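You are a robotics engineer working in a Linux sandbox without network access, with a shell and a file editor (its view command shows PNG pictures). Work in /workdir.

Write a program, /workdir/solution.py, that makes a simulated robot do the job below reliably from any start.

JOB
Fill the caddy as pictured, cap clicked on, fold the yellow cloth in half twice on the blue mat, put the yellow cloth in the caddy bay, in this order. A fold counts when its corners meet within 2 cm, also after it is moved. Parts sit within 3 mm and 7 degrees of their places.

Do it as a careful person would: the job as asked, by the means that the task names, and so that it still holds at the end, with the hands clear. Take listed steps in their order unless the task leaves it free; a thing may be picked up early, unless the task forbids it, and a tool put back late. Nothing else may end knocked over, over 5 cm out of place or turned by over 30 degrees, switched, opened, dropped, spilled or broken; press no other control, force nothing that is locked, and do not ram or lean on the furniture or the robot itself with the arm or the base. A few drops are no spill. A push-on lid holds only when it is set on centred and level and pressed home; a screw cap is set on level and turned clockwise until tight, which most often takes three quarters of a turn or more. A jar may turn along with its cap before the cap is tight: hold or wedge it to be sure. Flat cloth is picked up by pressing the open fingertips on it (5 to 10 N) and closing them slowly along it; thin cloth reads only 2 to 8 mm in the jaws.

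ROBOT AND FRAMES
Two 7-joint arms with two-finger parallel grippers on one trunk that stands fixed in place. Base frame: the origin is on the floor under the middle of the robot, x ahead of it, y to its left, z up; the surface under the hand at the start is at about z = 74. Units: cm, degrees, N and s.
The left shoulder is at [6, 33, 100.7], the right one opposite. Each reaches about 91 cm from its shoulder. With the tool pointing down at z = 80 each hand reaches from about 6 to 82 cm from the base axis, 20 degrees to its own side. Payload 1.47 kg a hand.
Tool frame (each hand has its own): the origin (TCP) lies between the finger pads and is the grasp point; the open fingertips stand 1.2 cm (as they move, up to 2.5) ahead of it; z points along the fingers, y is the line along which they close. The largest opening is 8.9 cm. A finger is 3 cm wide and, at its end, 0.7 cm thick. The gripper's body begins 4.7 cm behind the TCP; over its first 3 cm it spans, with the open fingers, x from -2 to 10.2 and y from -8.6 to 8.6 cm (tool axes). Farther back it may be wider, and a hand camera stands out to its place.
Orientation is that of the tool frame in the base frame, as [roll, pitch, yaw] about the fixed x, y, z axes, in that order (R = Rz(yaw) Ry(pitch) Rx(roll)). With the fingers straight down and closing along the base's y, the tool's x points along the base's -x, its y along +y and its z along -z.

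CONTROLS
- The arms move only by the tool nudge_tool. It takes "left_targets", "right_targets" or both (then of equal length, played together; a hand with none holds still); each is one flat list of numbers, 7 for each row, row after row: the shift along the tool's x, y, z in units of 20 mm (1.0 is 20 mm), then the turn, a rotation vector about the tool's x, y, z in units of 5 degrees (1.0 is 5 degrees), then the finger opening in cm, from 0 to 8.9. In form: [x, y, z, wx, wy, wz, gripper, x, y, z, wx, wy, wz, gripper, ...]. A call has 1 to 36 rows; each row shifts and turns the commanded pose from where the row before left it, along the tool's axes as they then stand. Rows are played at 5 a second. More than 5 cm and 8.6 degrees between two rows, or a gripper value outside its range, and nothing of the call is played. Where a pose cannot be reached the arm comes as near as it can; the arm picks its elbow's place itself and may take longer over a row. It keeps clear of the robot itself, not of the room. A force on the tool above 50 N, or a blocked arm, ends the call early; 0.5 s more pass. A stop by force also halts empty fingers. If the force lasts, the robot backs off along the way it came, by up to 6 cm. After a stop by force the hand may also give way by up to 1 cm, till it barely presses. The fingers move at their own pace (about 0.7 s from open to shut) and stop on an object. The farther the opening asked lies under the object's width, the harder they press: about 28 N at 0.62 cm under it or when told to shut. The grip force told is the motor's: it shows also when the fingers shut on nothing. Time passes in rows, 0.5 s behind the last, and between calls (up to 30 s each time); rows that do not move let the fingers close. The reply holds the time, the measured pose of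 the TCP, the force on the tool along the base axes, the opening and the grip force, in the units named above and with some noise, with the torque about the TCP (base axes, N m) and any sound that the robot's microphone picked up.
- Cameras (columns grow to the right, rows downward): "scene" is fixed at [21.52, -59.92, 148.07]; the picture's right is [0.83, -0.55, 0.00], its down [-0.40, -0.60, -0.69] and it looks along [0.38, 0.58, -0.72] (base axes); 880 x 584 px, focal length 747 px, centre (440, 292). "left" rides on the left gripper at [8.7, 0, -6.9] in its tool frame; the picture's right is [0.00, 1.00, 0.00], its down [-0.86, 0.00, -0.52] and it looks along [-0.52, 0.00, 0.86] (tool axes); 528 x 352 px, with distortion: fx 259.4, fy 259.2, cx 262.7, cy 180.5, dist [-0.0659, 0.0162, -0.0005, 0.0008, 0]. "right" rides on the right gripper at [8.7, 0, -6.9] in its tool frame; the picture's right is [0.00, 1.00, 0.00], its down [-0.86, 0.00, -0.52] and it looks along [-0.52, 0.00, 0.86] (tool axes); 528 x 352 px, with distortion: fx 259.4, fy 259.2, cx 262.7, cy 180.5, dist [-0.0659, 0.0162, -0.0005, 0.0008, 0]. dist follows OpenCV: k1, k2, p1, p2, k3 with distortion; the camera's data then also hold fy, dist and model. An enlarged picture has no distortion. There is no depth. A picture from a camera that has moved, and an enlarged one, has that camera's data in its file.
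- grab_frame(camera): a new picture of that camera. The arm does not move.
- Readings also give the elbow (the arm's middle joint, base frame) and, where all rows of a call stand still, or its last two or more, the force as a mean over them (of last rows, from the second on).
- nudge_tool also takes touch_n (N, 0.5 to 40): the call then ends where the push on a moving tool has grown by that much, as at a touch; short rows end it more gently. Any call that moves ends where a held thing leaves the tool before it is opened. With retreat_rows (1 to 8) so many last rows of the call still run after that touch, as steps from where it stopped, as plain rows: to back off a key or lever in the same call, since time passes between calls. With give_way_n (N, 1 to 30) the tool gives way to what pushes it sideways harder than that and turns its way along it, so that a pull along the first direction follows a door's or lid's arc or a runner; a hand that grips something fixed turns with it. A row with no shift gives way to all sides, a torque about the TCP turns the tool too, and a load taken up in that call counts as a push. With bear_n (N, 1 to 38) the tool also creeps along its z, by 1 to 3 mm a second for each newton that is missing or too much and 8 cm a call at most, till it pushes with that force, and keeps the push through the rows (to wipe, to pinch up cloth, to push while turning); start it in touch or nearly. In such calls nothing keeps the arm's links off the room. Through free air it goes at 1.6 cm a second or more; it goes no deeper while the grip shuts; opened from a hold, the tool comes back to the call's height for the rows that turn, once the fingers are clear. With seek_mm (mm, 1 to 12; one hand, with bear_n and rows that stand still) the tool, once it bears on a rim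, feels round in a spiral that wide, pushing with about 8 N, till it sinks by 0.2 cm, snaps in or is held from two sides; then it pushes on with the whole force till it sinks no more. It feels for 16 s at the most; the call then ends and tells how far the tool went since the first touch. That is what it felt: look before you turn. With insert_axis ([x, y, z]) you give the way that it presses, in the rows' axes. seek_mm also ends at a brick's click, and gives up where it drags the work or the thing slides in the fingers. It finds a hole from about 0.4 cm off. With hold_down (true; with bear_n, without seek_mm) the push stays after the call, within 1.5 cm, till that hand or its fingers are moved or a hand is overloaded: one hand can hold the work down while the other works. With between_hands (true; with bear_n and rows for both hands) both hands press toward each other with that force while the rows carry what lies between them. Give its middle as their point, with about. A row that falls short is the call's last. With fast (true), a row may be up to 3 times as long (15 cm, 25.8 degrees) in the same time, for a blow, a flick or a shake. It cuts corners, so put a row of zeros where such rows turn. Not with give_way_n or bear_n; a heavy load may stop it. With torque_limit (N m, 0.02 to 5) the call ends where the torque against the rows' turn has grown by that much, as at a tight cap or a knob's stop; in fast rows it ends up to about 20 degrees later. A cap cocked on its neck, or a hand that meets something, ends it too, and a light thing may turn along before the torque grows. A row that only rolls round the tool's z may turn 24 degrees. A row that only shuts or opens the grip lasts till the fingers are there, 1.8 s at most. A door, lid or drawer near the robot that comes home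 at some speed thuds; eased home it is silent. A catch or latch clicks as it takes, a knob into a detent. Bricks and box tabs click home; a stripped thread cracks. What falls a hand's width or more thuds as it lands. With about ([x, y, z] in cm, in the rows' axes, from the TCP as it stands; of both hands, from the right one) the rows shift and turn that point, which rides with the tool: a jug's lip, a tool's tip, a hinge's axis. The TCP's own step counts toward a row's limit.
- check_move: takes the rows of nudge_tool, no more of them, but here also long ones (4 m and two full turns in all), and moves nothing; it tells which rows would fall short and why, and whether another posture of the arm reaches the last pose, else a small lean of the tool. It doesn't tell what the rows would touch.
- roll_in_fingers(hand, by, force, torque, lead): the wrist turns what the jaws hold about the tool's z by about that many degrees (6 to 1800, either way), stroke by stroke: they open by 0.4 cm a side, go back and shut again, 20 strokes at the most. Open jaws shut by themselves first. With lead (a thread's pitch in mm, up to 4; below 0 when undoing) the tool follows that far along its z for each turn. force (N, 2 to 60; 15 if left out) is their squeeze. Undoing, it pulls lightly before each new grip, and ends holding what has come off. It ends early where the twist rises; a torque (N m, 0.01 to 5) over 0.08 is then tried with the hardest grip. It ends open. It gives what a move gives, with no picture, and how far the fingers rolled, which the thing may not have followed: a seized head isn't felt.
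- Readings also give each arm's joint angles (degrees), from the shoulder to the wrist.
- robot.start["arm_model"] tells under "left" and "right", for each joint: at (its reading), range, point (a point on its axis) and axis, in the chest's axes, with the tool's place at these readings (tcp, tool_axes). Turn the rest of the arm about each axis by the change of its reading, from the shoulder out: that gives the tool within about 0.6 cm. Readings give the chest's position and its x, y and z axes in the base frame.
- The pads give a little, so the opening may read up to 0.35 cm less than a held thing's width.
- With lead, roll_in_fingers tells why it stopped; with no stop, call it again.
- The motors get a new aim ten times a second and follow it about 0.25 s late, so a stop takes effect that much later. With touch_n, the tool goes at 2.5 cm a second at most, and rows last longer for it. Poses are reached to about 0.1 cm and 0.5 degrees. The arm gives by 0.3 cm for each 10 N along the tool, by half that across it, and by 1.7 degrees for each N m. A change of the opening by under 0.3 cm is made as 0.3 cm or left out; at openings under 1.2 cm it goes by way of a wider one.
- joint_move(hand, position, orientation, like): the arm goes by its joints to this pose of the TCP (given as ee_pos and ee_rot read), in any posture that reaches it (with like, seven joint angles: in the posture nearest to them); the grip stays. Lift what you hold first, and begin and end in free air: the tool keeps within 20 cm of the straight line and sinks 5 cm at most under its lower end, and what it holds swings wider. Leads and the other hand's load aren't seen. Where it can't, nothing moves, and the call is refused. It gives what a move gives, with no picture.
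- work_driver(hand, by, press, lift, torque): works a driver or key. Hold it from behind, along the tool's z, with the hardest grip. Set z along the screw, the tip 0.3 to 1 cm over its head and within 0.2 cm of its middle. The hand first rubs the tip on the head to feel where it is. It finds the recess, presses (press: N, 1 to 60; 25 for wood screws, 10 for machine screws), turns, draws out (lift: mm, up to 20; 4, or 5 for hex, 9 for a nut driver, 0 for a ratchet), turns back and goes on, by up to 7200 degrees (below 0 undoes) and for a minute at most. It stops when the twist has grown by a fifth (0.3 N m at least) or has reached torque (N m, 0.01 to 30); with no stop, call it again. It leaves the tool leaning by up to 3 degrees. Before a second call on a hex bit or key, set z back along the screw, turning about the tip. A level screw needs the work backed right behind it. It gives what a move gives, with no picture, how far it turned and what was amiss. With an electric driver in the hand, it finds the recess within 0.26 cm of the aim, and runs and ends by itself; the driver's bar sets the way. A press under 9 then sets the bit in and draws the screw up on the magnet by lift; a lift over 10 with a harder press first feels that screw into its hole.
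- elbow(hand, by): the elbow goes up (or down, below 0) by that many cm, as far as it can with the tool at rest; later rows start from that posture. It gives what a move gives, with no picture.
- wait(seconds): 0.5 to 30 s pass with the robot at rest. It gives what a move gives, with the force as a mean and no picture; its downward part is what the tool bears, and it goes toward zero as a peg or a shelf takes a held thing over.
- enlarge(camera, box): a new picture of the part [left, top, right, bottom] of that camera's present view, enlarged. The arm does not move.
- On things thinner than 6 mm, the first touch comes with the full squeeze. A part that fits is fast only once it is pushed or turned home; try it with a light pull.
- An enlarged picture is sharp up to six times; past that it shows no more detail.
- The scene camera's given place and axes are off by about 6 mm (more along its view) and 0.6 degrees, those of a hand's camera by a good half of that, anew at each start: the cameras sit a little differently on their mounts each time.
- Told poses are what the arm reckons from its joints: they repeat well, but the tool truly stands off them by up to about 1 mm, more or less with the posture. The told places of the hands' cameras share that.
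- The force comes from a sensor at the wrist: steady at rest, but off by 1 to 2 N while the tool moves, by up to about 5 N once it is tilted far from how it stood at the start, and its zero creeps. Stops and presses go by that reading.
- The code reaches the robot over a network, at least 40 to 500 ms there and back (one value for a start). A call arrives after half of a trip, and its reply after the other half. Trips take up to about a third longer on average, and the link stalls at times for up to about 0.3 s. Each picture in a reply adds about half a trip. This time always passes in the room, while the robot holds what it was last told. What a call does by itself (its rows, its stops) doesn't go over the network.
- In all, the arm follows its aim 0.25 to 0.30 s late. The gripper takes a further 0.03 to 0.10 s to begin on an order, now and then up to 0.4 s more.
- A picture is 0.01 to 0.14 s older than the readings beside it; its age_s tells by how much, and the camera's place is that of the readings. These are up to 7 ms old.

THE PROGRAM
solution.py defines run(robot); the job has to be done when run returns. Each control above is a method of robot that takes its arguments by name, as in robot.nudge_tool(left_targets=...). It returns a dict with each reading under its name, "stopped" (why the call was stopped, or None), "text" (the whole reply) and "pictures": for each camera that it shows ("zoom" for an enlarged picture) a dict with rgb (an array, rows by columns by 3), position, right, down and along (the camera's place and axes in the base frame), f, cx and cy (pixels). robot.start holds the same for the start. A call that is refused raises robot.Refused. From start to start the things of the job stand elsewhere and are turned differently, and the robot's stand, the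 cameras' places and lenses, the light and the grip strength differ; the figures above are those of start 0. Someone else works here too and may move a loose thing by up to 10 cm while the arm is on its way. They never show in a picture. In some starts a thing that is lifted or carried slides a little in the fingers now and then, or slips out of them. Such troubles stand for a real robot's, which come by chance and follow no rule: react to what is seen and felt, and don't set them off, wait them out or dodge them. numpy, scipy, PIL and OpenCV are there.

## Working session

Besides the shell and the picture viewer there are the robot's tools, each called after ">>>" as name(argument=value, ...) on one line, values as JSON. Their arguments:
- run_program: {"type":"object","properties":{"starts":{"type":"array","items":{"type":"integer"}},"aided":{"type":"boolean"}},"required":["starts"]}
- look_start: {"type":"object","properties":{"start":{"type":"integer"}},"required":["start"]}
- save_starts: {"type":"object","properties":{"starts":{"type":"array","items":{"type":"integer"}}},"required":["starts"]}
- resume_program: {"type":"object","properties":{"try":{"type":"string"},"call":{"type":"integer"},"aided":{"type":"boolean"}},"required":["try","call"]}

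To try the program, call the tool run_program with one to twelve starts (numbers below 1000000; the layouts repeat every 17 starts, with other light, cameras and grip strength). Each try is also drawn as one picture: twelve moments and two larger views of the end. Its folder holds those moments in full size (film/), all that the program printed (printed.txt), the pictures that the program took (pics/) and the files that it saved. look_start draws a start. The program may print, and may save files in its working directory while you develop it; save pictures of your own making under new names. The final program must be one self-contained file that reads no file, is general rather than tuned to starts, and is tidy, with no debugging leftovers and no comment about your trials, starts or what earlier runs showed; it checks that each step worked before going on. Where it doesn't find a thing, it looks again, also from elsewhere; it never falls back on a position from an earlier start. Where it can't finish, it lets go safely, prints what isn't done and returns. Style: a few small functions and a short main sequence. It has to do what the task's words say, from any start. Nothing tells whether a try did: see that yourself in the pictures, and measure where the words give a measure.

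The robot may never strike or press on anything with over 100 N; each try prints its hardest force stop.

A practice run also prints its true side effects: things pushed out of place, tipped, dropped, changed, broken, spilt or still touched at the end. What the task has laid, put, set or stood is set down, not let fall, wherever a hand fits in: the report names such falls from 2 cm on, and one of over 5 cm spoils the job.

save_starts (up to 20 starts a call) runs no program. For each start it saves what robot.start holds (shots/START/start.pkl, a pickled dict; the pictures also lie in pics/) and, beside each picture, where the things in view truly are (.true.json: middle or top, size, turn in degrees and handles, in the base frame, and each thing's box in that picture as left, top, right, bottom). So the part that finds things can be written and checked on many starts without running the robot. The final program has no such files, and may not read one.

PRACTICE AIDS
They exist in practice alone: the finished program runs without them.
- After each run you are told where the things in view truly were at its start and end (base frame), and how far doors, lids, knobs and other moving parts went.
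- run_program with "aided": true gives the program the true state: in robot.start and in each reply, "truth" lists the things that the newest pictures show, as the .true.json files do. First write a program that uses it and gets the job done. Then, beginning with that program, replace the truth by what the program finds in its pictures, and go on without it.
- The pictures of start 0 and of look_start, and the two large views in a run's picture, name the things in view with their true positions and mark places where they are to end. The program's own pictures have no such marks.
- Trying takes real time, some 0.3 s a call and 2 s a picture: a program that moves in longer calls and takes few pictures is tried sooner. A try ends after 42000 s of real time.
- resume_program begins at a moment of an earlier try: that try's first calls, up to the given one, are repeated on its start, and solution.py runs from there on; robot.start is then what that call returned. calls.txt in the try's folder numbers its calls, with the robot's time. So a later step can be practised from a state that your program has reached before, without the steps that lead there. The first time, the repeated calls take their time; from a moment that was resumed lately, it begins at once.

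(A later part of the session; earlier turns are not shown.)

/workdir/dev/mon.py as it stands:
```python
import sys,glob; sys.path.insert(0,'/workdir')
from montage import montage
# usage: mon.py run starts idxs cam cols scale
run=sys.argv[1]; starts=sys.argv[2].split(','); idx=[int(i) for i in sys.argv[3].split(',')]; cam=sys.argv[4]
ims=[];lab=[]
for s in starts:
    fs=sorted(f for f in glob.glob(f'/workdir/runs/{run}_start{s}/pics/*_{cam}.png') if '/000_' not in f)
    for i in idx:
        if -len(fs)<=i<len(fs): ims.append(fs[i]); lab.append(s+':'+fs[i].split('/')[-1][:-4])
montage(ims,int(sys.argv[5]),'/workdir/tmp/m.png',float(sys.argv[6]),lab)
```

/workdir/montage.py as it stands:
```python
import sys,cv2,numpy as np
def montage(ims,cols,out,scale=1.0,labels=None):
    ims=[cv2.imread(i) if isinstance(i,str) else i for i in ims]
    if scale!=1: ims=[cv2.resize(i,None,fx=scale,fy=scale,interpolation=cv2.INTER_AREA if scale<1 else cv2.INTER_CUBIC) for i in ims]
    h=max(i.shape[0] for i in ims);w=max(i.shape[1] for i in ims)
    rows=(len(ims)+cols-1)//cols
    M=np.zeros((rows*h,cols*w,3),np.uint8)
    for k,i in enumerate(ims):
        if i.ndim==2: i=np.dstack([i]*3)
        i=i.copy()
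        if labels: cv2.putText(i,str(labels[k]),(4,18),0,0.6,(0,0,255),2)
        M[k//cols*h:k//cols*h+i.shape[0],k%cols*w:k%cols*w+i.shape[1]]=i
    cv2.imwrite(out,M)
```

>>> run_program(starts=[0,2,3,8,9,10,14,16], aided=true)

```text
start 0: the program ran to its end; ended at 40 s after 15 calls; force stops 0; side effects: none; picture: runs/014_start0/film.png
truly, at the start (base frame, cm): white caddy middle [55.7, -9.9, 75.4], turned 7.0 degrees; screen spray middle [49.9, -32.0, 79.3], turned -61.0 degrees; dust brush middle [41.4, -20.9, 78.4], turned -99.0 degrees; swab tube middle [66.6, -30.2, 78.0], turned 61.0 degrees; cleaning putty pot middle [38.6, -13.2, 76.1], turned -60.0 degrees; spray cap middle [43.7, -30.2, 75.4], turned -171.0 degrees; yellow cloth middle [59.8, 38.2, 75.8], its own corners [[63.3, 43.2, 74.1], [55.2, 40.1, 74.1], [53.0, 28.9, 74.2], [70.9, 39.2, 74.1]], 27% lying open; blue mat top [55.2, 13.5, 74.1], turned -90.0 degrees; caddy bay top [56.1, -13.3, 74.5], turned 7.0 degrees; white charging lead middle [47.6, -41.5, 74.2]; wide white plug middle [59.0, -38.8, 74.4], turned -90.0 degrees
truly, at the end (base frame, cm): white caddy middle [55.7, -9.9, 75.4], turned 7.0 degrees; screen spray middle [49.9, -32.0, 79.3], turned -61.0 degrees; dust brush middle [41.4, -20.9, 78.4], turned -99.0 degrees; swab tube middle [66.6, -30.2, 78.0], turned 61.0 degrees; cleaning putty pot middle [38.6, -13.2, 76.1], turned -60.0 degrees; spray cap middle [43.7, -30.2, 75.4], turned -171.0 degrees; yellow cloth middle [51.4, 23.2, 75.0], its own corners [[56.8, 34.5, 74.2], [48.8, 32.4, 74.2], [39.3, 9.0, 74.2], [66.5, 17.9, 74.2]], 50% lying open; blue mat top [55.2, 13.5, 74.1], turned -90.0 degrees; caddy bay top [56.1,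 -13.3, 74.5], turned 7.0 degrees; caddy leaflet middle [85.3, 2.3, 87.3], turned -90.0 degrees

start 2: the program ran to its end; ended at 43 s after 16 calls; force stops 0; side effects: none; picture: runs/014_start2/film.png
truly, at the start (base frame, cm): white caddy middle [71.5, -26.7, 75.3], turned 90.0 degrees; screen spray middle [50.6, -35.0, 79.3], turned 127.0 degrees; dust brush middle [51.7, -14.4, 78.4], turned -119.0 degrees; swab tube middle [51.9, -19.1, 78.0], turned 110.0 degrees; cleaning putty pot middle [46.2, -15.1, 76.1], turned -90.0 degrees; spray cap middle [52.1, -25.4, 75.4], turned -150.0 degrees; yellow cloth middle [62.4, 31.7, 75.7], its own corners [[65.4, 38.8, 74.5], [58.8, 32.9, 74.1], [58.2, 20.0, 74.2], [72.8, 32.6, 74.1]], 25% lying open; blue mat top [60.2, 8.5, 74.1], turned -90.0 degrees; caddy bay top [75.0, -26.7, 74.4], turned 90.0 degrees; wide white plug middle [64.0, -43.8, 74.4], turned -90.0 degrees; white charging lead middle [52.6, -46.5, 74.2]; slim white plug middle [64.0, -49.2, 74.4], turned -90.0 degrees; blue cased phone middle [78.2, -45.1, 78.9], turned -90.0 degrees; wide black plug middle [64.0, -54.8, 74.4], turned -90.0 degrees; black charging lead middle [52.6, -57.5, 74.2]; red cased phone middle [78.2, -55.5, 78.9], turned -90.0 degrees
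truly, at the end (base frame, cm): white caddy middle [71.5, -26.7, 75.3], turned 90.0 degrees; screen spray middle [50.6, -35.0, 79.3], turned 127.0 degrees; dust brush middle [51.7, -14.4, 78.4], turned -119.0 degrees; swab tube middle [51.9, -19.1, 78.0], turned 110.0 degrees; cleaning putty pot middle [46.2, -15.1, 76.1], turned -90.0 degrees; spray cap middle [52.1, -25.4, 75.4], turned -150.0 degrees; yellow cloth middle [53.1, 6.3, 74.8], its own corners [[55.5, 23.2, 74.2], [51.0, 18.1, 74.2], [45.9, -8.0, 74.2], [66.6, -4.1, 74.3]], 48% lying open; blue mat top [60.2, 8.5, 74.1], turned -90.0 degrees; caddy bay top [75.0, -26.7, 74.4], turned 90.0 degrees; caddy leaflet middle [89.0, 10.2, 87.3], turned -89.0 degrees; white charging lead middle [52.6, -46.5, 74.2]; wide white plug middle [64.0, -43.8, 74.4], turned -90.0 degrees

start 3: the program ran to its end; ended at 39 s after 15 calls; force stops 0; side effects: none; picture: runs/014_start3/film.png
truly, at the start (base frame, cm): white caddy middle [47.9, -19.4, 75.3], turned -88.0 degrees; screen spray middle [35.5, -35.0, 79.3], turned -30.0 degrees; dust brush middle [31.2, -22.0, 78.4], turned -90.0 degrees; swab tube middle [29.4, -14.8, 78.0], turned -55.0 degrees; cleaning putty pot middle [28.9, -27.8, 76.1], turned -117.0 degrees; spray cap middle [43.3, -35.9, 75.4], turned 68.0 degrees; yellow cloth middle [48.3, 37.9, 75.4], its own corners [[53.7, 42.8, 74.1], [44.8, 40.5, 74.1], [37.4, 30.2, 74.2], [58.9, 34.9, 74.1]], 29% lying open; blue mat top [45.2, 13.5, 74.1], turned -90.0 degrees; caddy bay top [44.4, -19.5, 74.4], turned -88.0 degrees; wide white plug middle [49.0, -38.8, 74.4], turned -90.0 degrees; white charging lead middle [37.6, -41.5, 74.2]; blue cased phone middle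 [63.2, -40.1, 78.9], turned -90.0 degrees; slim white plug middle [49.0, -44.2, 74.4], turned -90.0 degrees; caddy leaflet middle [74.9, 12.5, 87.3], turned -91.0 degrees; wide black plug middle [49.0, -49.8, 74.4], turned -90.0 degrees; black charging lead middle [37.6, -52.5, 74.2]
truly, at the end (base frame, cm): white caddy middle [47.9, -19.4, 75.3], turned -88.0 degrees; screen spray middle [35.5, -35.0, 79.3], turned -30.0 degrees; dust brush middle [31.2, -22.0, 78.4], turned -90.0 degrees; swab tube middle [29.4, -14.8, 78.0], turned -55.0 degrees; cleaning putty pot middle [28.9, -27.8, 76.1], turned -117.0 degrees; yellow cloth middle [42.7, 14.4, 75.1], its own corners [[45.7, 27.8, 74.2], [39.3, 24.0, 74.2], [34.1, -2.5, 74.2], [56.8, 12.9, 74.2]], 42% lying open; blue mat top [45.2, 13.5, 74.1], turned -90.0 degrees; caddy bay top [44.4, -19.5, 74.4], turned -88.0 degrees; caddy leaflet middle [74.9, 12.5, 87.3], turned -91.0 degrees; wide white plug middle [49.0, -38.8, 74.4], turned -90.0 degrees; white charging lead middle [37.6, -41.5, 74.2]

start 8: the program ran to its end; ended at 138 s after 57 calls; force stops 0; side effects: none; picture: runs/014_start8/film.png
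truly, at the start (base frame, cm): white caddy middle [74.5, -17.4, 75.4], turned -172.0 degrees; screen spray middle [60.0, -42.5, 79.3], turned 134.0 degrees; dust brush middle [56.6, -29.3, 78.4], turned -128.0 degrees; swab tube middle [53.4, -40.6, 78.0], turned -23.0 degrees; cleaning putty pot middle [58.9, -19.3, 76.1], turned -179.0 degrees; spray cap middle [83.0, -37.7, 75.4], turned 76.0 degrees; yellow cloth middle [74.4, 23.8, 75.7], its own corners [[79.6, 29.6, 74.7], [70.9, 26.5, 74.1], [64.3, 13.8, 74.2], [85.1, 21.1, 74.2]], 29% lying open; blue mat top [70.2, 3.5, 74.1], turned -90.0 degrees; caddy bay top [74.0, -13.9, 74.6], turned -172.0 degrees; white charging lead middle [62.6, -51.5, 74.2]; wide white plug middle [74.0, -48.8, 74.4], turned -90.0 degrees
truly, at the end (base frame, cm): white caddy middle [74.5, -17.4, 75.4], turned -172.0 degrees; screen spray middle [60.0, -42.5, 79.3], turned 134.0 degrees; dust brush middle [56.6, -29.3, 78.4], turned -128.0 degrees; cleaning putty pot middle [58.9, -19.3, 76.1], turned -179.0 degrees; spray cap middle [83.0, -37.7, 75.4], turned 76.0 degrees; yellow cloth middle [74.7, -12.4, 76.2], its own corners [[79.1, -21.8, 74.7], [79.3, -19.7, 75.2], [76.4, -14.5, 75.3], [83.2, -3.8, 77.0]], 29% lying open; blue mat top [70.2, 3.5, 74.1], turned -90.0 degrees; caddy bay top [74.0, -13.9, 74.6], turned -172.0 degrees; caddy leaflet middle [99.9, 1.4, 87.3], turned -90.0 degrees

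start 9: the program ran to its end; ended at 151 s after 61 calls; force stops 0; side effects: none; picture: runs/014_start9/film.png
truly, at the start (base frame, cm): white caddy middle [53.7, -9.4, 75.4], turned 176.0 degrees; screen spray middle [39.8, -29.0, 79.3], turned 63.0 degrees; dust brush middle [37.0, -15.8, 78.4], turned -107.0 degrees; swab tube middle [35.9, -22.1, 78.0], turned -57.0 degrees; cleaning putty pot middle [35.2, -10.5, 76.1], turned -87.0 degrees; spray cap middle [55.8, -30.6, 75.4], turned 45.0 degrees; yellow cloth middle [47.3, 41.6, 75.9], its own corners [[52.0, 47.0, 74.1], [44.3, 44.3, 74.1], [40.1, 30.7, 75.1], [58.0, 41.9, 74.1]], 25% lying open; blue mat top [50.2, 13.5, 74.1], turned -90.0 degrees; caddy bay top [53.9, -5.9, 74.6], turned 176.0 degrees; wide white plug middle [54.0, -38.8, 74.4], turned -90.0 degrees; white charging lead middle [42.6, -41.5, 74.2]; caddy leaflet middle [78.8, 11.8, 87.3], turned -90.0 degrees; blue cased phone middle [68.2, -40.1, 78.9], turned -90.0 degrees; slim white plug middle [54.0, -44.2, 74.4], turned -90.0 degrees
truly, at the end (base frame, cm): white caddy middle [53.7, -9.4, 75.4], turned 176.0 degrees; screen spray middle [39.8, -29.0, 79.3], turned 63.0 degrees; dust brush middle [37.0, -15.8, 78.4], turned -107.0 degrees; swab tube middle [35.9, -22.1, 78.0], turned -57.0 degrees; cleaning putty pot middle [35.2, -10.5, 76.1], turned -87.0 degrees; spray cap middle [55.8, -30.6, 75.4], turned 45.0 degrees; yellow cloth middle [54.9, -4.2, 76.2], its own corners [[56.6, -15.4, 74.6], [57.0, -11.8, 74.8], [59.3, -1.6, 74.7], [67.1, -0.9, 74.2]], 30% lying open; blue mat top [50.2, 13.5, 74.1], turned -90.0 degrees; caddy bay top [53.9, -5.9, 74.6], turned 176.0 degrees; caddy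 leaflet middle [78.8, 11.8, 87.3], turned -90.0 degrees; marker pen middle [14.0, 63.6, 86.9], turned 5.0 degrees; wide white plug middle [54.0, -38.8, 74.4], turned -90.0 degrees

start 10: the program ran to its end; ended at 42 s after 15 calls; force stops 0; side effects: none; picture: runs/014_start10/film.png
truly, at the start (base frame, cm): white caddy middle [59.7, -13.3, 75.3], turned -90.0 degrees; screen spray middle [46.5, -29.4, 79.3], turned 103.0 degrees; dust brush middle [40.1, -18.7, 78.4], turned -79.0 degrees; swab tube middle [42.2, -23.1, 78.0], turned 81.0 degrees; cleaning putty pot middle [40.8, -11.4, 76.1], turned -3.0 degrees; spray cap middle [39.2, -4.8, 75.4], turned 154.0 degrees; yellow cloth middle [53.9, 44.8, 75.7], its own corners [[57.8, 49.8, 74.1], [50.7, 47.4, 74.1], [44.6, 37.2, 74.2], [65.9, 43.9, 74.1]], 28% lying open; blue mat top [55.2, 18.5, 74.1], turned -90.0 degrees; caddy bay top [56.2, -13.3, 74.4], turned -90.0 degrees; white charging lead middle [47.6, -36.5, 74.2]; wide white plug middle [59.0, -33.8, 74.4], turned -90.0 degrees; slim white plug middle [59.0, -39.2, 74.4], turned -90.0 degrees; blue cased phone middle [73.2, -35.1, 78.9], turned -90.0 degrees
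truly, at the end (base frame, cm): white caddy middle [59.7, -13.3, 75.3], turned -90.0 degrees; screen spray middle [46.5, -29.4, 79.3], turned 103.0 degrees; dust brush middle [40.1, -18.7, 78.4], turned -79.0 degrees; swab tube middle [42.2, -23.1, 78.0], turned 81.0 degrees; cleaning putty pot middle [40.8, -11.4, 76.1], turned -3.0 degrees; spray cap middle [39.2, -4.8, 75.4], turned 154.0 degrees; yellow cloth middle [48.2, 19.0, 75.2], its own corners [[50.6, 32.1, 74.2], [46.7, 28.3, 74.2], [38.8, 2.7, 74.2], [62.5, 17.6, 74.2]], 43% lying open; blue mat top [55.2, 18.5, 74.1], turned -90.0 degrees; caddy bay top [56.2, -13.3, 74.4], turned -90.0 degrees; caddy leaflet middle [84.8, 16.5, 87.3], turned -90.0 degrees; white charging lead middle [47.6, -36.5, 74.2]; wide white plug middle [59.0, -33.8, 74.4], turned -90.0 degrees

start 14: the program ran to its end; ended at 131 s after 54 calls; force stops 0; side effects: none; picture: runs/014_start14/film.png
truly, at the start (base frame, cm): white caddy middle [74.7, -18.3, 75.3], turned -90.0 degrees; screen spray middle [72.1, -32.1, 79.3], turned -104.0 degrees; dust brush middle [54.4, -22.4, 78.4], turned -67.0 degrees; swab tube middle [55.6, -17.7, 78.0], turned -111.0 degrees; cleaning putty pot middle [55.2, -10.3, 76.1], turned -42.0 degrees; spray cap middle [57.3, -30.6, 75.4], turned -116.0 degrees; yellow cloth middle [66.6, 41.5, 75.8], its own corners [[69.8, 47.5, 74.5], [62.2, 43.2, 74.1], [60.1, 30.7, 76.1], [78.1, 41.8, 74.2]], 27% lying open; blue mat top [70.2, 13.5, 74.1], turned -90.0 degrees; caddy bay top [71.2, -18.3, 74.4], turned -90.0 degrees
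truly, at the end (base frame, cm): white caddy middle [74.7, -18.3, 75.3], turned -90.0 degrees; screen spray middle [72.1, -32.1, 79.3], turned -104.0 degrees; dust brush middle [54.4, -22.4, 78.4], turned -67.0 degrees; swab tube middle [55.6, -17.7, 78.0], turned -111.0 degrees; cleaning putty pot middle [55.2, -10.3, 76.1], turned -42.0 degrees; spray cap middle [57.3, -30.6, 75.4], turned -116.0 degrees; yellow cloth middle [58.6, 5.3, 75.0], its own corners [[66.7, 11.8, 74.3], [65.8, 10.9, 74.2], [63.0, 9.8, 74.2], [62.4, 13.8, 74.2]], 28% lying open; blue mat top [70.2, 13.5, 74.1], turned -90.0 degrees; caddy bay top [71.2, -18.3, 74.4], turned -90.0 degrees; caddy leaflet middle [99.8, 11.5, 87.3], turned -90.0 degrees; white charging lead middle [62.6, -41.5, 74.2]; wide white plug middle [74.0, -38.8, 74.4], turned -90.0 degrees

start 16: the program ran to its end; ended at 149 s after 61 calls; force stops 0; side effects: none; picture: runs/014_start16/film.png
truly, at the start (base frame, cm): white caddy middle [67.2, -6.1, 75.4], turned -1.0 degrees; screen spray middle [49.5, -29.3, 79.3], turned -112.0 degrees; dust brush middle [43.5, -14.9, 78.4], turned -113.0 degrees; swab tube middle [49.6, -15.7, 78.0], turned 63.0 degrees; cleaning putty pot middle [47.7, -4.4, 76.1], turned -67.0 degrees; spray cap middle [64.8, -27.1, 75.4], turned 135.0 degrees; yellow cloth middle [61.5, 50.0, 75.7], its own corners [[63.6, 56.7, 74.1], [58.1, 50.5, 74.1], [56.8, 38.8, 74.3], [72.3, 53.2, 74.1]], 26% lying open; blue mat top [60.2, 18.5, 74.1], turned -90.0 degrees; caddy bay top [67.1, -9.6, 74.5], turned -1.0 degrees; white charging lead middle [52.6, -36.5, 74.2]; caddy leaflet middle [89.8, 16.5, 87.3], turned -90.0 degrees; wide white plug middle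 [64.0, -33.8, 74.4], turned -90.0 degrees; slim white plug middle [64.0, -39.2, 74.4], turned -90.0 degrees; black charging lead middle [52.6, -47.5, 74.2]
truly, at the end (base frame, cm): white caddy middle [67.2, -6.1, 75.4], turned -1.0 degrees; screen spray middle [49.5, -29.3, 79.3], turned -112.0 degrees; dust brush middle [43.5, -14.9, 78.4], turned -113.0 degrees; swab tube middle [49.6, -15.7, 78.0], turned 63.0 degrees; cleaning putty pot middle [47.7, -4.4, 76.1], turned -67.0 degrees; spray cap middle [64.8, -27.1, 75.4], turned 135.0 degrees; yellow cloth middle [66.2, -10.2, 75.5], its own corners [[70.2, -19.1, 74.5], [72.1, -16.4, 74.6], [74.8, -14.4, 74.5], [74.9, -14.6, 74.7]], 25% lying open; blue mat top [60.2, 18.5, 74.1], turned -90.0 degrees; caddy bay top [67.1, -9.6, 74.5], turned -1.0 degrees; caddy leaflet middle [89.8, 16.5, 87.3], turned -90.0 degrees; marker pen middle [24.0, 68.6, 86.9], turned 5.0 degrees; wide white plug middle [64.0, -33.8, 74.4], turned -90.0 degrees; blue cased phone middle [78.2, -35.1, 78.9], turned -90.0 degrees; slim white plug middle [64.0, -39.2, 74.4], turned -90.0 degrees; white charging lead middle [52.6, -36.5, 74.2]
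```

```bash
cd /workdir/runs; for k in 0 3 10; do echo == $k; grep -E "bear|shut|^dragged" 014_start$k/log.txt | head -5| cut -c1-135; done;  for k in 8 9 14 16; do echo == $k; grep -E "GAPS|FOLD|^flat|shear|stopped|SHORT|^[0-9]|BAY|shut" 014_start$k/log.txt | sed 's/ J \[.*//' | cut -c1-135; done; cd ..; python3 dev/mon.py 014 8,9,14,16 0,-3,-2,-1 left 4 0.62
```

```text
== 0
dragged cloth [[56.4, 34.6, 74.2], [48.8, 32.3, 74.2], [39.2, 8.6, 74.2], [65.6, 18.8, 74.2]] open 0.49 top 78.3 sides [ 7.9 25.6 28.3 
   bear 1.6s t 20.6 left [63.08 20.49 76.74 20.8   0.09  0.04] F [-2.0, 0.1, 7.5] w 4.03 0.5 J [ 15  37  -3 100   2  43  32]
   bear 1.6s t 20.6 right [40.07 11.48 76.77 20.8   0.36 -0.4 ] F [-0.3, -1.0, 7.1] w 4.08 1.2 J [ 34  35  21 106 -18  42  44]
   shut 5.7s t 26.3 left [63.18 20.42 76.79 20.8   0.37  0.14] F [-0.1, -1.0, 7.7] w 0.32 3.8 J [ 15  37  -3 100   2  43  32]
   shut 5.7s t 26.3 right [40.19 11.41 76.81 20.7   0.41  0.05] F [0.7, -1.6, 7.5] w 0.0 18.5 J [ 33  35  21 106 -18  42  44]
== 3
dragged cloth [[45.7, 27.8, 74.2], [39.3, 24.0, 74.2], [34.1, -3.2, 74.2], [55.6, 13.7, 74.4]] open 0.41 top 78.6 sides [ 7.4 27.7 27.3
   bear 1.6s t 22.2 left [52.66 14.47 76.71 38.    0.06 -0.08] F [-1.3, 0.7, 7.3] w 4.03 0.7 J [ 32  25 -10 121   8  35  54]
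   bear 1.6s t 22.2 right [33.97 -0.02 76.7  38.2   0.24  0.19] F [-0.7, -1.5, 6.6] w 4.08 0.6 J [ 22  16  26 137 -15  29  22]
   shut 1.8s t 24.0 left [52.71 14.38 76.91 37.9   0.26 -0.18] F [-2.4, -0.1, 9.8] w 0.61 16.2 J [ 32  24 -10 121   8  34  54]
   shut 1.8s t 24.0 right [34.07 -0.   76.74 38.1   0.02  0.14] F [0.8, -1.4, 7.1] w 0.0 18.0 J [ 22  16  26 136 -15  30  22]
== 10
dragged cloth [[50.6, 31.9, 74.2], [46.7, 28.2, 74.2], [38.9, 2.0, 74.2], [61.6, 17.7, 74.6]] open 0.42 top 79.6 sides [ 5.4 27.3 27.6 
   bear 1.5s t 22.2 left [58.83 18.51 76.68 34.4  -0.03 -0.14] F [-1.9, 0.2, 8.3] w 4.07 1.1 J [ 25  32 -10 110   9  39  44]
   bear 1.5s t 22.2 right [39.03  5.18 76.69 34.8   0.3   0.09] F [-0.6, -1.2, 7.2] w 4.0 1.3 J [ 26  27  23 120 -18  36  27]
   shut 5.7s t 27.9 left [58.96 18.49 76.74 34.5   0.47 -0.16] F [-0.4, 0.5, 7.9] w 0.32 2.6 J [ 25  31 -10 110   9  39  44]
   shut 5.7s t 27.9 right [39.13  5.2  76.74 34.6   0.25  0.17] F [1.2, -0.6, 6.8] w 0.0 19.9 J [ 26  27  23 120 -18  36  27]
== 8
   shut 1.3s t 21.2 left [78.33 11.89 77.1  17.91 19.75  5.88] F [0.7, 0.1, 6.9] w 0.23 27.3
   shut 1.3s t 21.2 right [55.37  4.4  76.76 18.    0.32 -0.  ] F [0.7, -1.7, 7.7] w 0.2 27.8
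flat cloth [[51.6, 30.9, 74.1], [52.7, 2.3, 74.3], [80.4, 2.1, 74.2], [78.5, 30.4, 74.1]] open 0.87 top 77.1 sides [28.6 27.7 28.4 26.9
shear 2.9
   shut 5.7s t 48.3 left [54.41 29.14 76.61 92.3  -0.   -0.  ] F [-0.6, 0.1, 7.8] w 0.29 5.2
   shut 5.7s t 48.3 right [55.5   4.42 76.8  91.9   0.18  0.51] F [1.8, 0.4, 6.9] w 0.33 4.7
flat2 cloth [[75.7, 29.8, 74.3], [76.7, 0.7, 74.9], [53.2, -1.0, 74.3], [52.0, 28.6, 74.1]] open 0.9 top 74.9 sides [29.1 23.6 29.6 23.
shear 1.2
   shut 5.7s t 75.7 left [67.15 27.77 76.61 92.8   0.6   0.03] F [-0.1, 0.1, 6.8] w 0.29 12.3
   shut 5.7s t 75.7 right [68.04  1.39 76.98 94.21 -0.18 13.12] F [-1.3, -0.3, 7.3] w 0.4 8.7
FOLD1 cloth [[66.0, 26.9, 74.2], [66.5, -2.1, 74.3], [66.1, -2.9, 74.2], [65.9, 26.5, 74.1]] open 0.52 top 75.2 sides [29.   0.9 29.4  
GAPS1 [0.1 0.4 0.1] [0.4 0.8 0.1]
8 14 every row is in reach
   shut 5.7s t 99.0 left [64.7  12.19 77.    0.79 -7.4  -0.  ] F [-0.2, 1.5, 7.5] w 0.4 3.0
   shut 5.7s t 99.0 right [ 52.97  12.14  77.06 180.84  13.99   0.5 ] F [0.0, -0.9, 6.6] w 0.36 27.9
FOLD2 cloth [[66.3, 15.2, 74.5], [66.7, 12.9, 74.3], [62.9, 15.7, 74.2], [62.0, 15.9, 74.2]] open 0.26 top 77.5 sides [2.3 4.7 0.9 4.4]
GAPS2 5.58
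   shut 1.9s t 123.7 right [ 58.95   2.91  76.9  181.    -0.01   0.5 ] F [-0.9, -0.1, 7.0] w 0.23 25.3
BAY cloth [[79.1, -21.8, 74.7], [79.3, -19.7, 75.2], [76.4, -14.5, 75.3], [83.2, -3.8, 77.0]] open 0.29 top 79.4 sides [ 2.2  6.  12.8 
GAPS3 18.6
== 9
   shut 5.7s t 25.7 left [52.04 27.82 76.91 45.2   0.49  0.07] F [-0.2, 0.2, 9.7] w 0.65 14.6
   shut 5.7s t 25.7 right [35.06 10.84 76.74 45.3  -0.    0.28] F [1.0, -0.7, 7.0] w 0.0 20.7
   shut 5.7s t 37.6 left [53.1  27.81 76.78 43.    0.34 -0.37] F [0.2, 0.5, 6.5] w 0.27 4.0
   shut 5.7s t 37.6 right [35.3  11.38 76.74 42.8   0.01  0.14] F [1.2, -1.6, 7.2] w 0.19 27.6
flat cloth [[31.7, 38.3, 74.1], [32.6, 9.8, 74.3], [57.9, 8.7, 74.2], [57.8, 37.7, 74.1]] open 0.86 top 77.1 sides [28.5 25.3 29.  26.1
shear 3.7
   shut 5.7s t 64.9 left [34.23 36.58 76.67 91.8   0.1   0.  ] F [0.5, -0.2, 2.9] w 0.27 4.1
   shut 5.7s t 64.9 right [35.23 11.78 76.75 91.5   0.39  0.31] F [0.8, -0.4, 7.4] w 0.27 7.3
flat2 cloth [[55.7, 37.0, 74.4], [55.4, 8.1, 74.7], [32.1, 7.2, 74.2], [32.0, 36.7, 74.1]] open 0.9 top 74.9 sides [28.9 23.3 29.5 23.7
shear 1.3
   shut 5.7s t 89.9 left [46.93 35.31 76.76 90.8   0.   -0.1 ] F [0.4, -0.7, 8.2] w 0.3 4.4
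   shut 5.7s t 89.9 right [46.81  9.52 76.77 92.5   0.5   0.12] F [-1.0, 0.4, 7.8] w 0.27 6.4
FOLD1 cloth [[45.9, 35.6, 74.4], [45.8, 6.3, 74.3], [45.3, 5.6, 74.4], [45.7, 35.3, 74.2]] open 0.51 top 75.3 sides [29.3  0.9 29.7  0.
GAPS1 [0.2 0.3 0.2] [ 0.5  0.7 -0.1]
8 14 every row is in reach
   shut 5.8s t 112.0 left [44.43 20.79 77.01 -0.31 -7.4   0.14] F [0.5, 1.2, 8.8] w 0.42 7.4
   shut 5.8s t 112.0 right [ 32.36  21.13  77.   179.37  14.21   0.43] F [0.4, 0.4, 8.4] w 0.42 28.1
FOLD2 cloth [[46.3, 24.1, 74.4], [45.9, 23.2, 74.2], [41.6, 27.1, 74.2], [41.5, 27.4, 74.3]] open 0.28 top 77.0 sides [1.  5.8 0.3 5.8]
GAPS2 6.08
   shut 5.7s t 137.1 right [ 38.38  12.35  76.92 179.3    0.11   0.9 ] F [-0.3, -1.7, 9.3] w 0.8 3.6
BAY cloth [[56.6, -15.4, 74.6], [57.0, -11.8, 74.8], [59.3, -1.6, 74.7], [67.1, -0.9, 74.2]] open 0.3 top 79.8 sides [ 3.6 10.5  7.8 17
GAPS3 17.91
== 14
   shut 5.6s t 25.0 left [73.29 16.11 76.81 42.6   1.    0.24] F [0.1, -0.6, 7.2] w 0.33 3.6
   shut 5.6s t 25.0 right [55.26 -0.32 76.76 42.2   0.44  0.26] F [0.4, -0.7, 8.1] w 0.08 26.9
   shut 5.6s t 35.8 left [73.87 16.06 76.85 41.58  3.4   2.35] F [-0.3, 0.1, 7.4] w 0.33 5.9
   shut 5.6s t 35.8 right [55.38 -0.51 76.77 42.    0.42 -0.16] F [0.4, -1.8, 8.0] w 0.23 27.7
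flat cloth [[51.2, 26.8, 74.2], [52.7, -2.1, 74.3], [79.8, -3.0, 74.2], [80.4, 25.8, 74.2]] open 0.95 top 75.9 sides [28.9 27.1 28.8 29
shear 4.9
   shut 5.6s t 62.1 left [54.03 25.14 76.81 92.7   0.51 -0.18] F [0.3, -0.2, 7.9] w 0.36 3.5
   shut 5.6s t 62.1 right [55.31 -0.09 76.78 93.2   0.2   0.01] F [0.2, -0.1, 7.5] w 0.33 5.1
flat2 cloth [[75.5, 25.6, 74.5], [76.6, -3.6, 74.9], [53.1, -5.4, 74.4], [51.8, 24.0, 74.2]] open 0.9 top 74.9 sides [29.2 23.6 29.4 23
shear 1.6
   shut 5.6s t 88.3 left [66.92 23.25 76.81 93.7   0.39  0.13] F [-0.6, 0.0, 8.2] w 0.29 6.4
   shut 5.6s t 88.3 right [67.73 -2.51 76.78 94.4   0.08  0.31] F [-0.1, 1.0, 6.8] w 0.29 6.2
FOLD1 cloth [[66.6, 24.9, 74.4], [66.4, -4.3, 74.3], [66.2, -4.9, 74.2], [66.4, 24.5, 74.3]] open 0.5 top 75.0 sides [29.2  0.6 29.4  0
GAPS1 [0.2 0.4 0.1] [0.2 0.6 0.1]
8 14 every row is in reach
   shut 5.7s t 110.0 left [65.13 10.22 77.01  0.01 -7.5  -0.2 ] F [-0.3, 1.6, 8.1] w 0.36 5.7
   shut 5.7s t 110.0 right [ 53.35  10.26  77.04 179.38  14.51   0.43] F [0.9, 0.1, 7.0] w 0.36 27.9
  SHORT left 7.28 [26.7, 82.2, 2.0, -3.5, -0.3, 104.9, 26.8] ['time: 123.0', 'left_gripper_width: 8.88', 'left_finger_force: 0.1', 'lef
FOLD2 cloth [[66.7, 11.8, 74.3], [65.8, 10.9, 74.2], [63.0, 9.8, 74.2], [62.4, 13.8, 74.2]] open 0.28 top 76.8 sides [1.3 3.  4.  4.7]
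GAPS2 4.74
  SHORT left 47.37 [26.6, 82.7, 2.0, -4.5, -0.3, 105.5, 26.7] ['time: 123.9', 'left_gripper_width: 8.88', 'left_finger_force: 0.0', 'le
  SHORT right 9.62 [8.6, 34.9, 25.9, 90.0, -16.9, 59.1, -140.4] ['time: 127.1', 'left_gripper_width: 8.88', 'left_finger_force: 0.0', '
  SHORT right 0.93 [8.7, 35.6, 25.7, 90.5, -17.3, 57.9, -140.0] ['time: 128.5', 'left_gripper_width: 8.88', 'left_finger_force: 0.1', '
   shut 2.0s t 130.5 right [ 59.04  -3.48  85.01 179.6   -0.1   -0.1 ] F [0.2, 0.0, -0.2] w 0.0 22.7
== 16
   shut 5.7s t 26.8 left [61.75 31.58 76.78 44.7   0.42  0.14] F [-0.8, 0.1, 8.1] w 0.16 2.2
   shut 5.7s t 26.8 right [44.52 14.5  76.75 44.3   0.5   0.06] F [0.8, -0.1, 7.3] w 0.0 15.0
   shut 1.7s t 33.8 left [62.3  31.68 76.78 43.5   0.07  0.07] F [0.5, -0.3, 7.7] w 0.28 10.5
   shut 1.7s t 33.8 right [44.41 14.97 76.75 43.5   0.43  0.27] F [0.3, -0.2, 8.1] w 0.21 24.0
flat cloth [[41.2, 40.9, 74.1], [43.4, 12.2, 74.4], [65.7, 11.7, 74.3], [69.4, 39.2, 75.6]] open 0.87 top 76.4 sides [28.8 22.3 27.8 28
shear 6.9
   shut 5.7s t 62.0 left [43.92 39.16 76.75 94.4   0.02 -0.3 ] F [-0.1, 0.0, 7.2] w 0.53 4.9
   shut 5.7s t 62.0 right [45.92 14.46 76.77 94.6   0.28  0.22] F [-0.9, -0.2, 8.3] w 0.28 7.2
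flat2 cloth [[65.5, 40.0, 74.5], [66.3, 10.9, 74.8], [42.8, 9.3, 74.2], [42.0, 38.8, 74.6]] open 0.9 top 75.0 sides [29.1 23.6 29.5 23.
shear 1.9
   shut 5.7s t 88.7 left [56.95 37.92 76.77 92.8   0.09  0.1 ] F [-0.3, -0.1, 7.6] w 0.28 6.4
   shut 5.7s t 88.7 right [57.49 11.97 76.78 93.5  -0.03  0.5 ] F [0.0, 0.4, 7.2] w 0.23 23.9
FOLD1 cloth [[55.4, 38.5, 74.8], [56.5, 9.3, 74.3], [56.1, 8.8, 74.2], [55.1, 38.0, 74.2]] open 0.52 top 75.3 sides [29.2  0.6 29.2  0.
GAPS1 [0.3 0.5 0.6] [0.4 0.5 0.1]
8 14 every row is in reach
   shut 5.7s t 112.8 left [54.36 23.68 77.01  2.3  -7.59 -0.31] F [-0.2, 2.1, 8.0] w 0.39 4.6
   shut 5.7s t 112.8 right [ 42.57  23.47  77.03 182.31  14.25   1.46] F [-0.4, 0.0, 7.5] w 0.44 24.2
FOLD2 cloth [[55.8, 27.8, 74.3], [55.3, 27.2, 74.2], [50.5, 30.0, 75.0], [50.2, 29.9, 75.0]] open 0.27 top 77.5 sides [0.8 5.6 0.3 6. ]
GAPS2 6.02
   shut 2.0s t 133.9 right [ 48.75  14.88  76.98 182.     0.29   0.41] F [0.2, 1.8, 7.2] w 0.99 23.3
BAY cloth [[70.2, -19.1, 74.5], [72.1, -16.4, 74.6], [74.8, -14.4, 74.5], [74.9, -14.6, 74.7]] open 0.25 top 77.7 sides [3.3 3.4 0.3 6.
GAPS3 6.58
```

View /workdir/tmp/m.png

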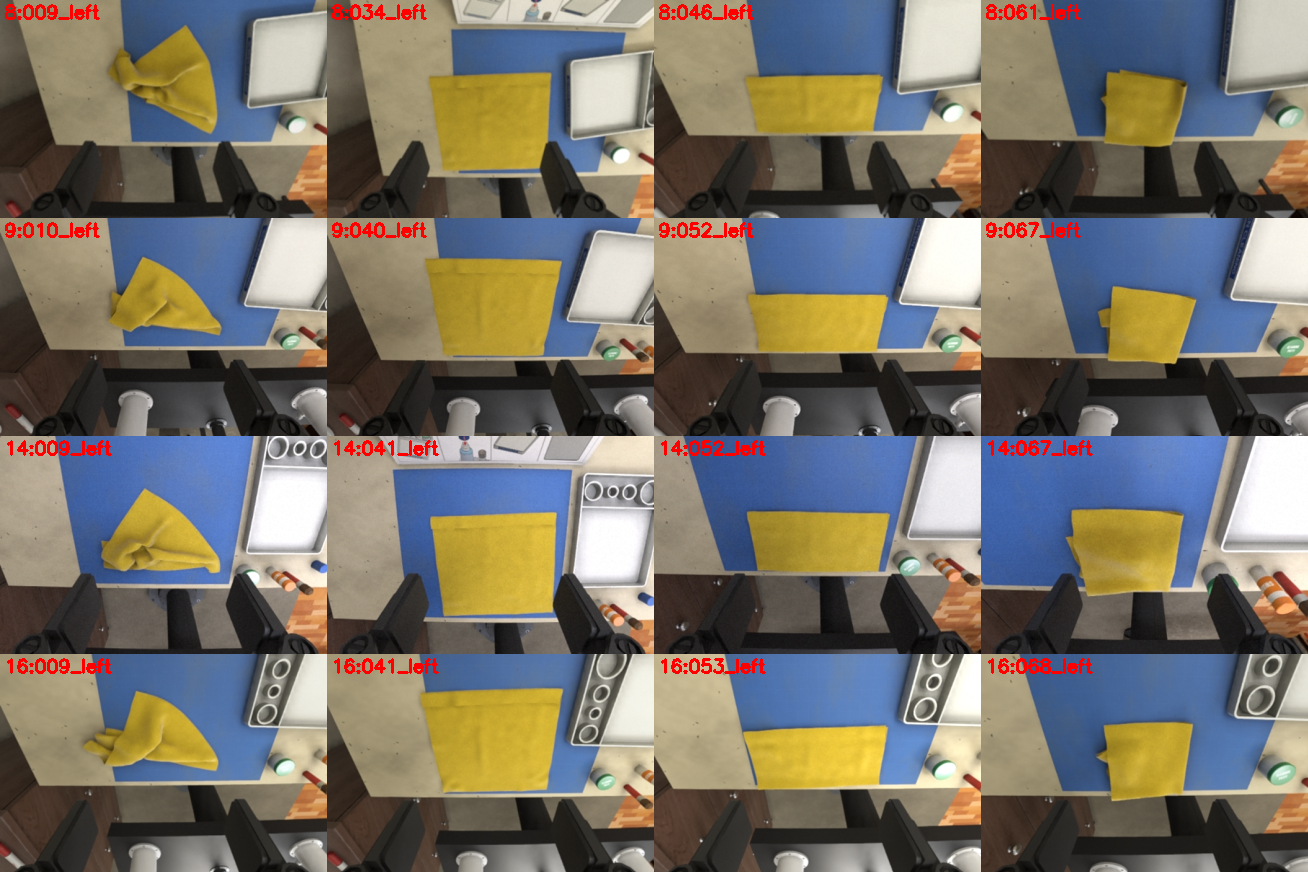

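```bash
cd /workdir/runs; for k in 8 9 14 16; do echo == $k; sed -n '/^FOLD1/,$p' 014_start$k/log.txt | grep -E "cloth"| sed 's/ sides.*//' | cut -c1-135; done; cd ..; python3 dev/mon.py 014 8,9,14,16 0,1 scene 4 0.45; python3 dev/mon.py 014 8,9,16 -1 right 4 0.8; cp tmp/m.png tmp/m2.png;  python3 dev/mon.py 014 8,9,14,16 0,1 scene 3 0.55; python3 -c "
from montage import montage
import cv2
a=cv2.imread('tmp/m.png');b=cv2.imread('tmp/m2.png')[:, :a.shape[1]]
import numpy as np
w=max(a.shape[1],b.shape[1]); cv2.imwrite('tmp/m.png',np.vstack([np.pad(x,((0,0),(0,w-x.shape[1]),(0,0))) for x in (a,b)]))"
```

```text
== 8
FOLD1 cloth [[66.0, 26.9, 74.2], [66.5, -2.1, 74.3], [66.1, -2.9, 74.2], [65.9, 26.5, 74.1]] open 0.52 top 75.2
pinched cloth [[66.5, 25.2, 74.4], [66.0, -0.8, 74.3], [65.3, -2.3, 74.2], [66.4, 24.9, 74.2]] open 0.46 top 76.3
hanging cloth [[65.7, 23.4, 75.0], [65.5, 17.3, 75.3], [64.0, 15.9, 74.2], [63.3, 16.2, 74.2]] open 0.11 top 89.6
laid cloth [[66.1, 15.4, 74.3], [66.7, 12.8, 74.2], [62.7, 15.3, 74.2], [61.8, 15.3, 74.2]] open 0.25 top 78.1
FOLD2 cloth [[66.3, 15.2, 74.5], [66.7, 12.9, 74.3], [62.9, 15.7, 74.2], [62.0, 15.9, 74.2]] open 0.26 top 77.5
pinched cloth [[66.4, 13.5, 74.6], [66.8, 12.3, 74.2], [62.9, 15.1, 74.2], [61.7, 15.8, 74.2]] open 0.23 top 77.8
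hanging cloth [[64.7, 0.4, 88.5], [64.4, -2.6, 88.4], [56.2, -5.8, 77.8], [50.0, 0.3, 78.1]] open 0.13 top 102.9
over cloth [[86.2, -17.9, 77.4], [82.1, -17.1, 76.8], [78.5, -13.2, 74.8], [84.4, -5.4, 74.3]] open 0.16 top 91.3
laid cloth [[79.0, -21.7, 74.8], [79.2, -19.6, 75.3], [76.4, -14.5, 75.3], [83.0, -3.8, 76.9]] open 0.26 top 79.4
BAY cloth [[79.1, -21.8, 74.7], [79.3, -19.7, 75.2], [76.4, -14.5, 75.3], [83.2, -3.8, 77.0]] open 0.29 top 79.4
== 9
FOLD1 cloth [[45.9, 35.6, 74.4], [45.8, 6.3, 74.3], [45.3, 5.6, 74.4], [45.7, 35.3, 74.2]] open 0.51 top 75.3
pinched cloth [[46.2, 34.0, 74.4], [45.3, 8.0, 74.3], [44.5, 6.6, 74.4], [45.5, 34.5, 74.3]] open 0.47 top 76.1
hanging cloth [[46.0, 33.1, 75.3], [45.3, 26.8, 75.4], [43.6, 25.8, 74.3], [43.2, 26.1, 74.2]] open 0.12 top 89.6
laid cloth [[46.1, 24.9, 74.5], [45.9, 23.9, 74.2], [41.6, 26.7, 74.2], [41.3, 27.2, 74.4]] open 0.26 top 77.4
FOLD2 cloth [[46.3, 24.1, 74.4], [45.9, 23.2, 74.2], [41.6, 27.1, 74.2], [41.5, 27.4, 74.3]] open 0.28 top 77.0
pinched cloth [[46.1, 22.7, 74.4], [45.9, 22.5, 74.2], [41.5, 26.3, 74.2], [41.6, 26.6, 74.3]] open 0.25 top 77.3
hanging cloth [[45.9, 9.8, 90.2], [43.3, 9.7, 86.7], [29.7, 3.3, 77.1], [35.8, 14.3, 78.6]] open 0.15 top 101.7
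over cloth [[60.1, -13.6, 78.5], [61.2, -10.8, 75.0], [59.5, -1.7, 74.7], [68.2, -0.3, 74.2]] open 0.16 top 90.0
laid cloth [[56.7, -14.8, 74.6], [56.9, -11.7, 74.6], [59.3, -1.6, 74.7], [67.0, -1.1, 74.2]] open 0.28 top 79.9
BAY cloth [[56.6, -15.4, 74.6], [57.0, -11.8, 74.8], [59.3, -1.6, 74.7], [67.1, -0.9, 74.2]] open 0.3 top 79.8
== 14
FOLD1 cloth [[66.6, 24.9, 74.4], [66.4, -4.3, 74.3], [66.2, -4.9, 74.2], [66.4, 24.5, 74.3]] open 0.5 top 75.0
pinched cloth [[66.9, 23.4, 74.5], [66.3, -2.7, 74.2], [65.6, -4.3, 74.2], [66.8, 23.1, 74.3]] open 0.47 top 76.3
hanging cloth [[66.1, 18.5, 74.7], [66.0, 12.9, 75.2], [63.8, 10.3, 74.2], [63.9, 13.1, 74.2]] open 0.11 top 89.4
laid cloth [[66.3, 11.8, 74.4], [65.7, 10.9, 74.2], [63.0, 9.8, 74.2], [62.5, 13.6, 74.4]] open 0.25 top 77.1
FOLD2 cloth [[66.7, 11.8, 74.3], [65.8, 10.9, 74.2], [63.0, 9.8, 74.2], [62.4, 13.8, 74.2]] open 0.28 top 76.8
== 16
FOLD1 cloth [[55.4, 38.5, 74.8], [56.5, 9.3, 74.3], [56.1, 8.8, 74.2], [55.1, 38.0, 74.2]] open 0.52 top 75.3
pinched cloth [[55.6, 36.9, 74.5], [56.0, 10.7, 74.3], [55.4, 9.6, 74.2], [54.9, 37.4, 74.2]] open 0.47 top 76.1
hanging cloth [[55.5, 35.3, 75.0], [55.0, 30.7, 75.0], [53.6, 29.5, 74.2], [52.9, 30.0, 74.2]] open 0.1 top 89.5
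laid cloth [[55.7, 27.9, 74.3], [55.3, 27.2, 74.2], [50.5, 30.0, 75.0], [50.2, 29.8, 75.0]] open 0.25 top 77.9
FOLD2 cloth [[55.8, 27.8, 74.3], [55.3, 27.2, 74.2], [50.5, 30.0, 75.0], [50.2, 29.9, 75.0]] open 0.27 top 77.5
pinched cloth [[56.0, 26.3, 74.4], [55.4, 25.9, 74.2], [51.0, 28.7, 75.1], [50.7, 28.6, 75.1]] open 0.24 top 77.3
hanging cloth [[55.4, 15.2, 90.4], [56.5, 10.6, 87.5], [54.2, 11.7, 86.2], [54.0, 11.8, 86.3]] open 0.08 top 102.7
over cloth [[74.8, -18.7, 79.0], [74.4, -14.7, 75.6], [77.4, -14.6, 74.5], [77.5, -14.5, 74.6]] open 0.1 top 90.6
laid cloth [[69.9, -19.1, 74.5], [71.8, -16.0, 74.5], [74.4, -13.9, 74.5], [74.4, -14.1, 74.7]] open 0.23 top 78.2
BAY cloth [[70.2, -19.1, 74.5], [72.1, -16.4, 74.6], [74.8, -14.4, 74.5], [74.9, -14.6, 74.7]] open 0.25 top 77.7
```

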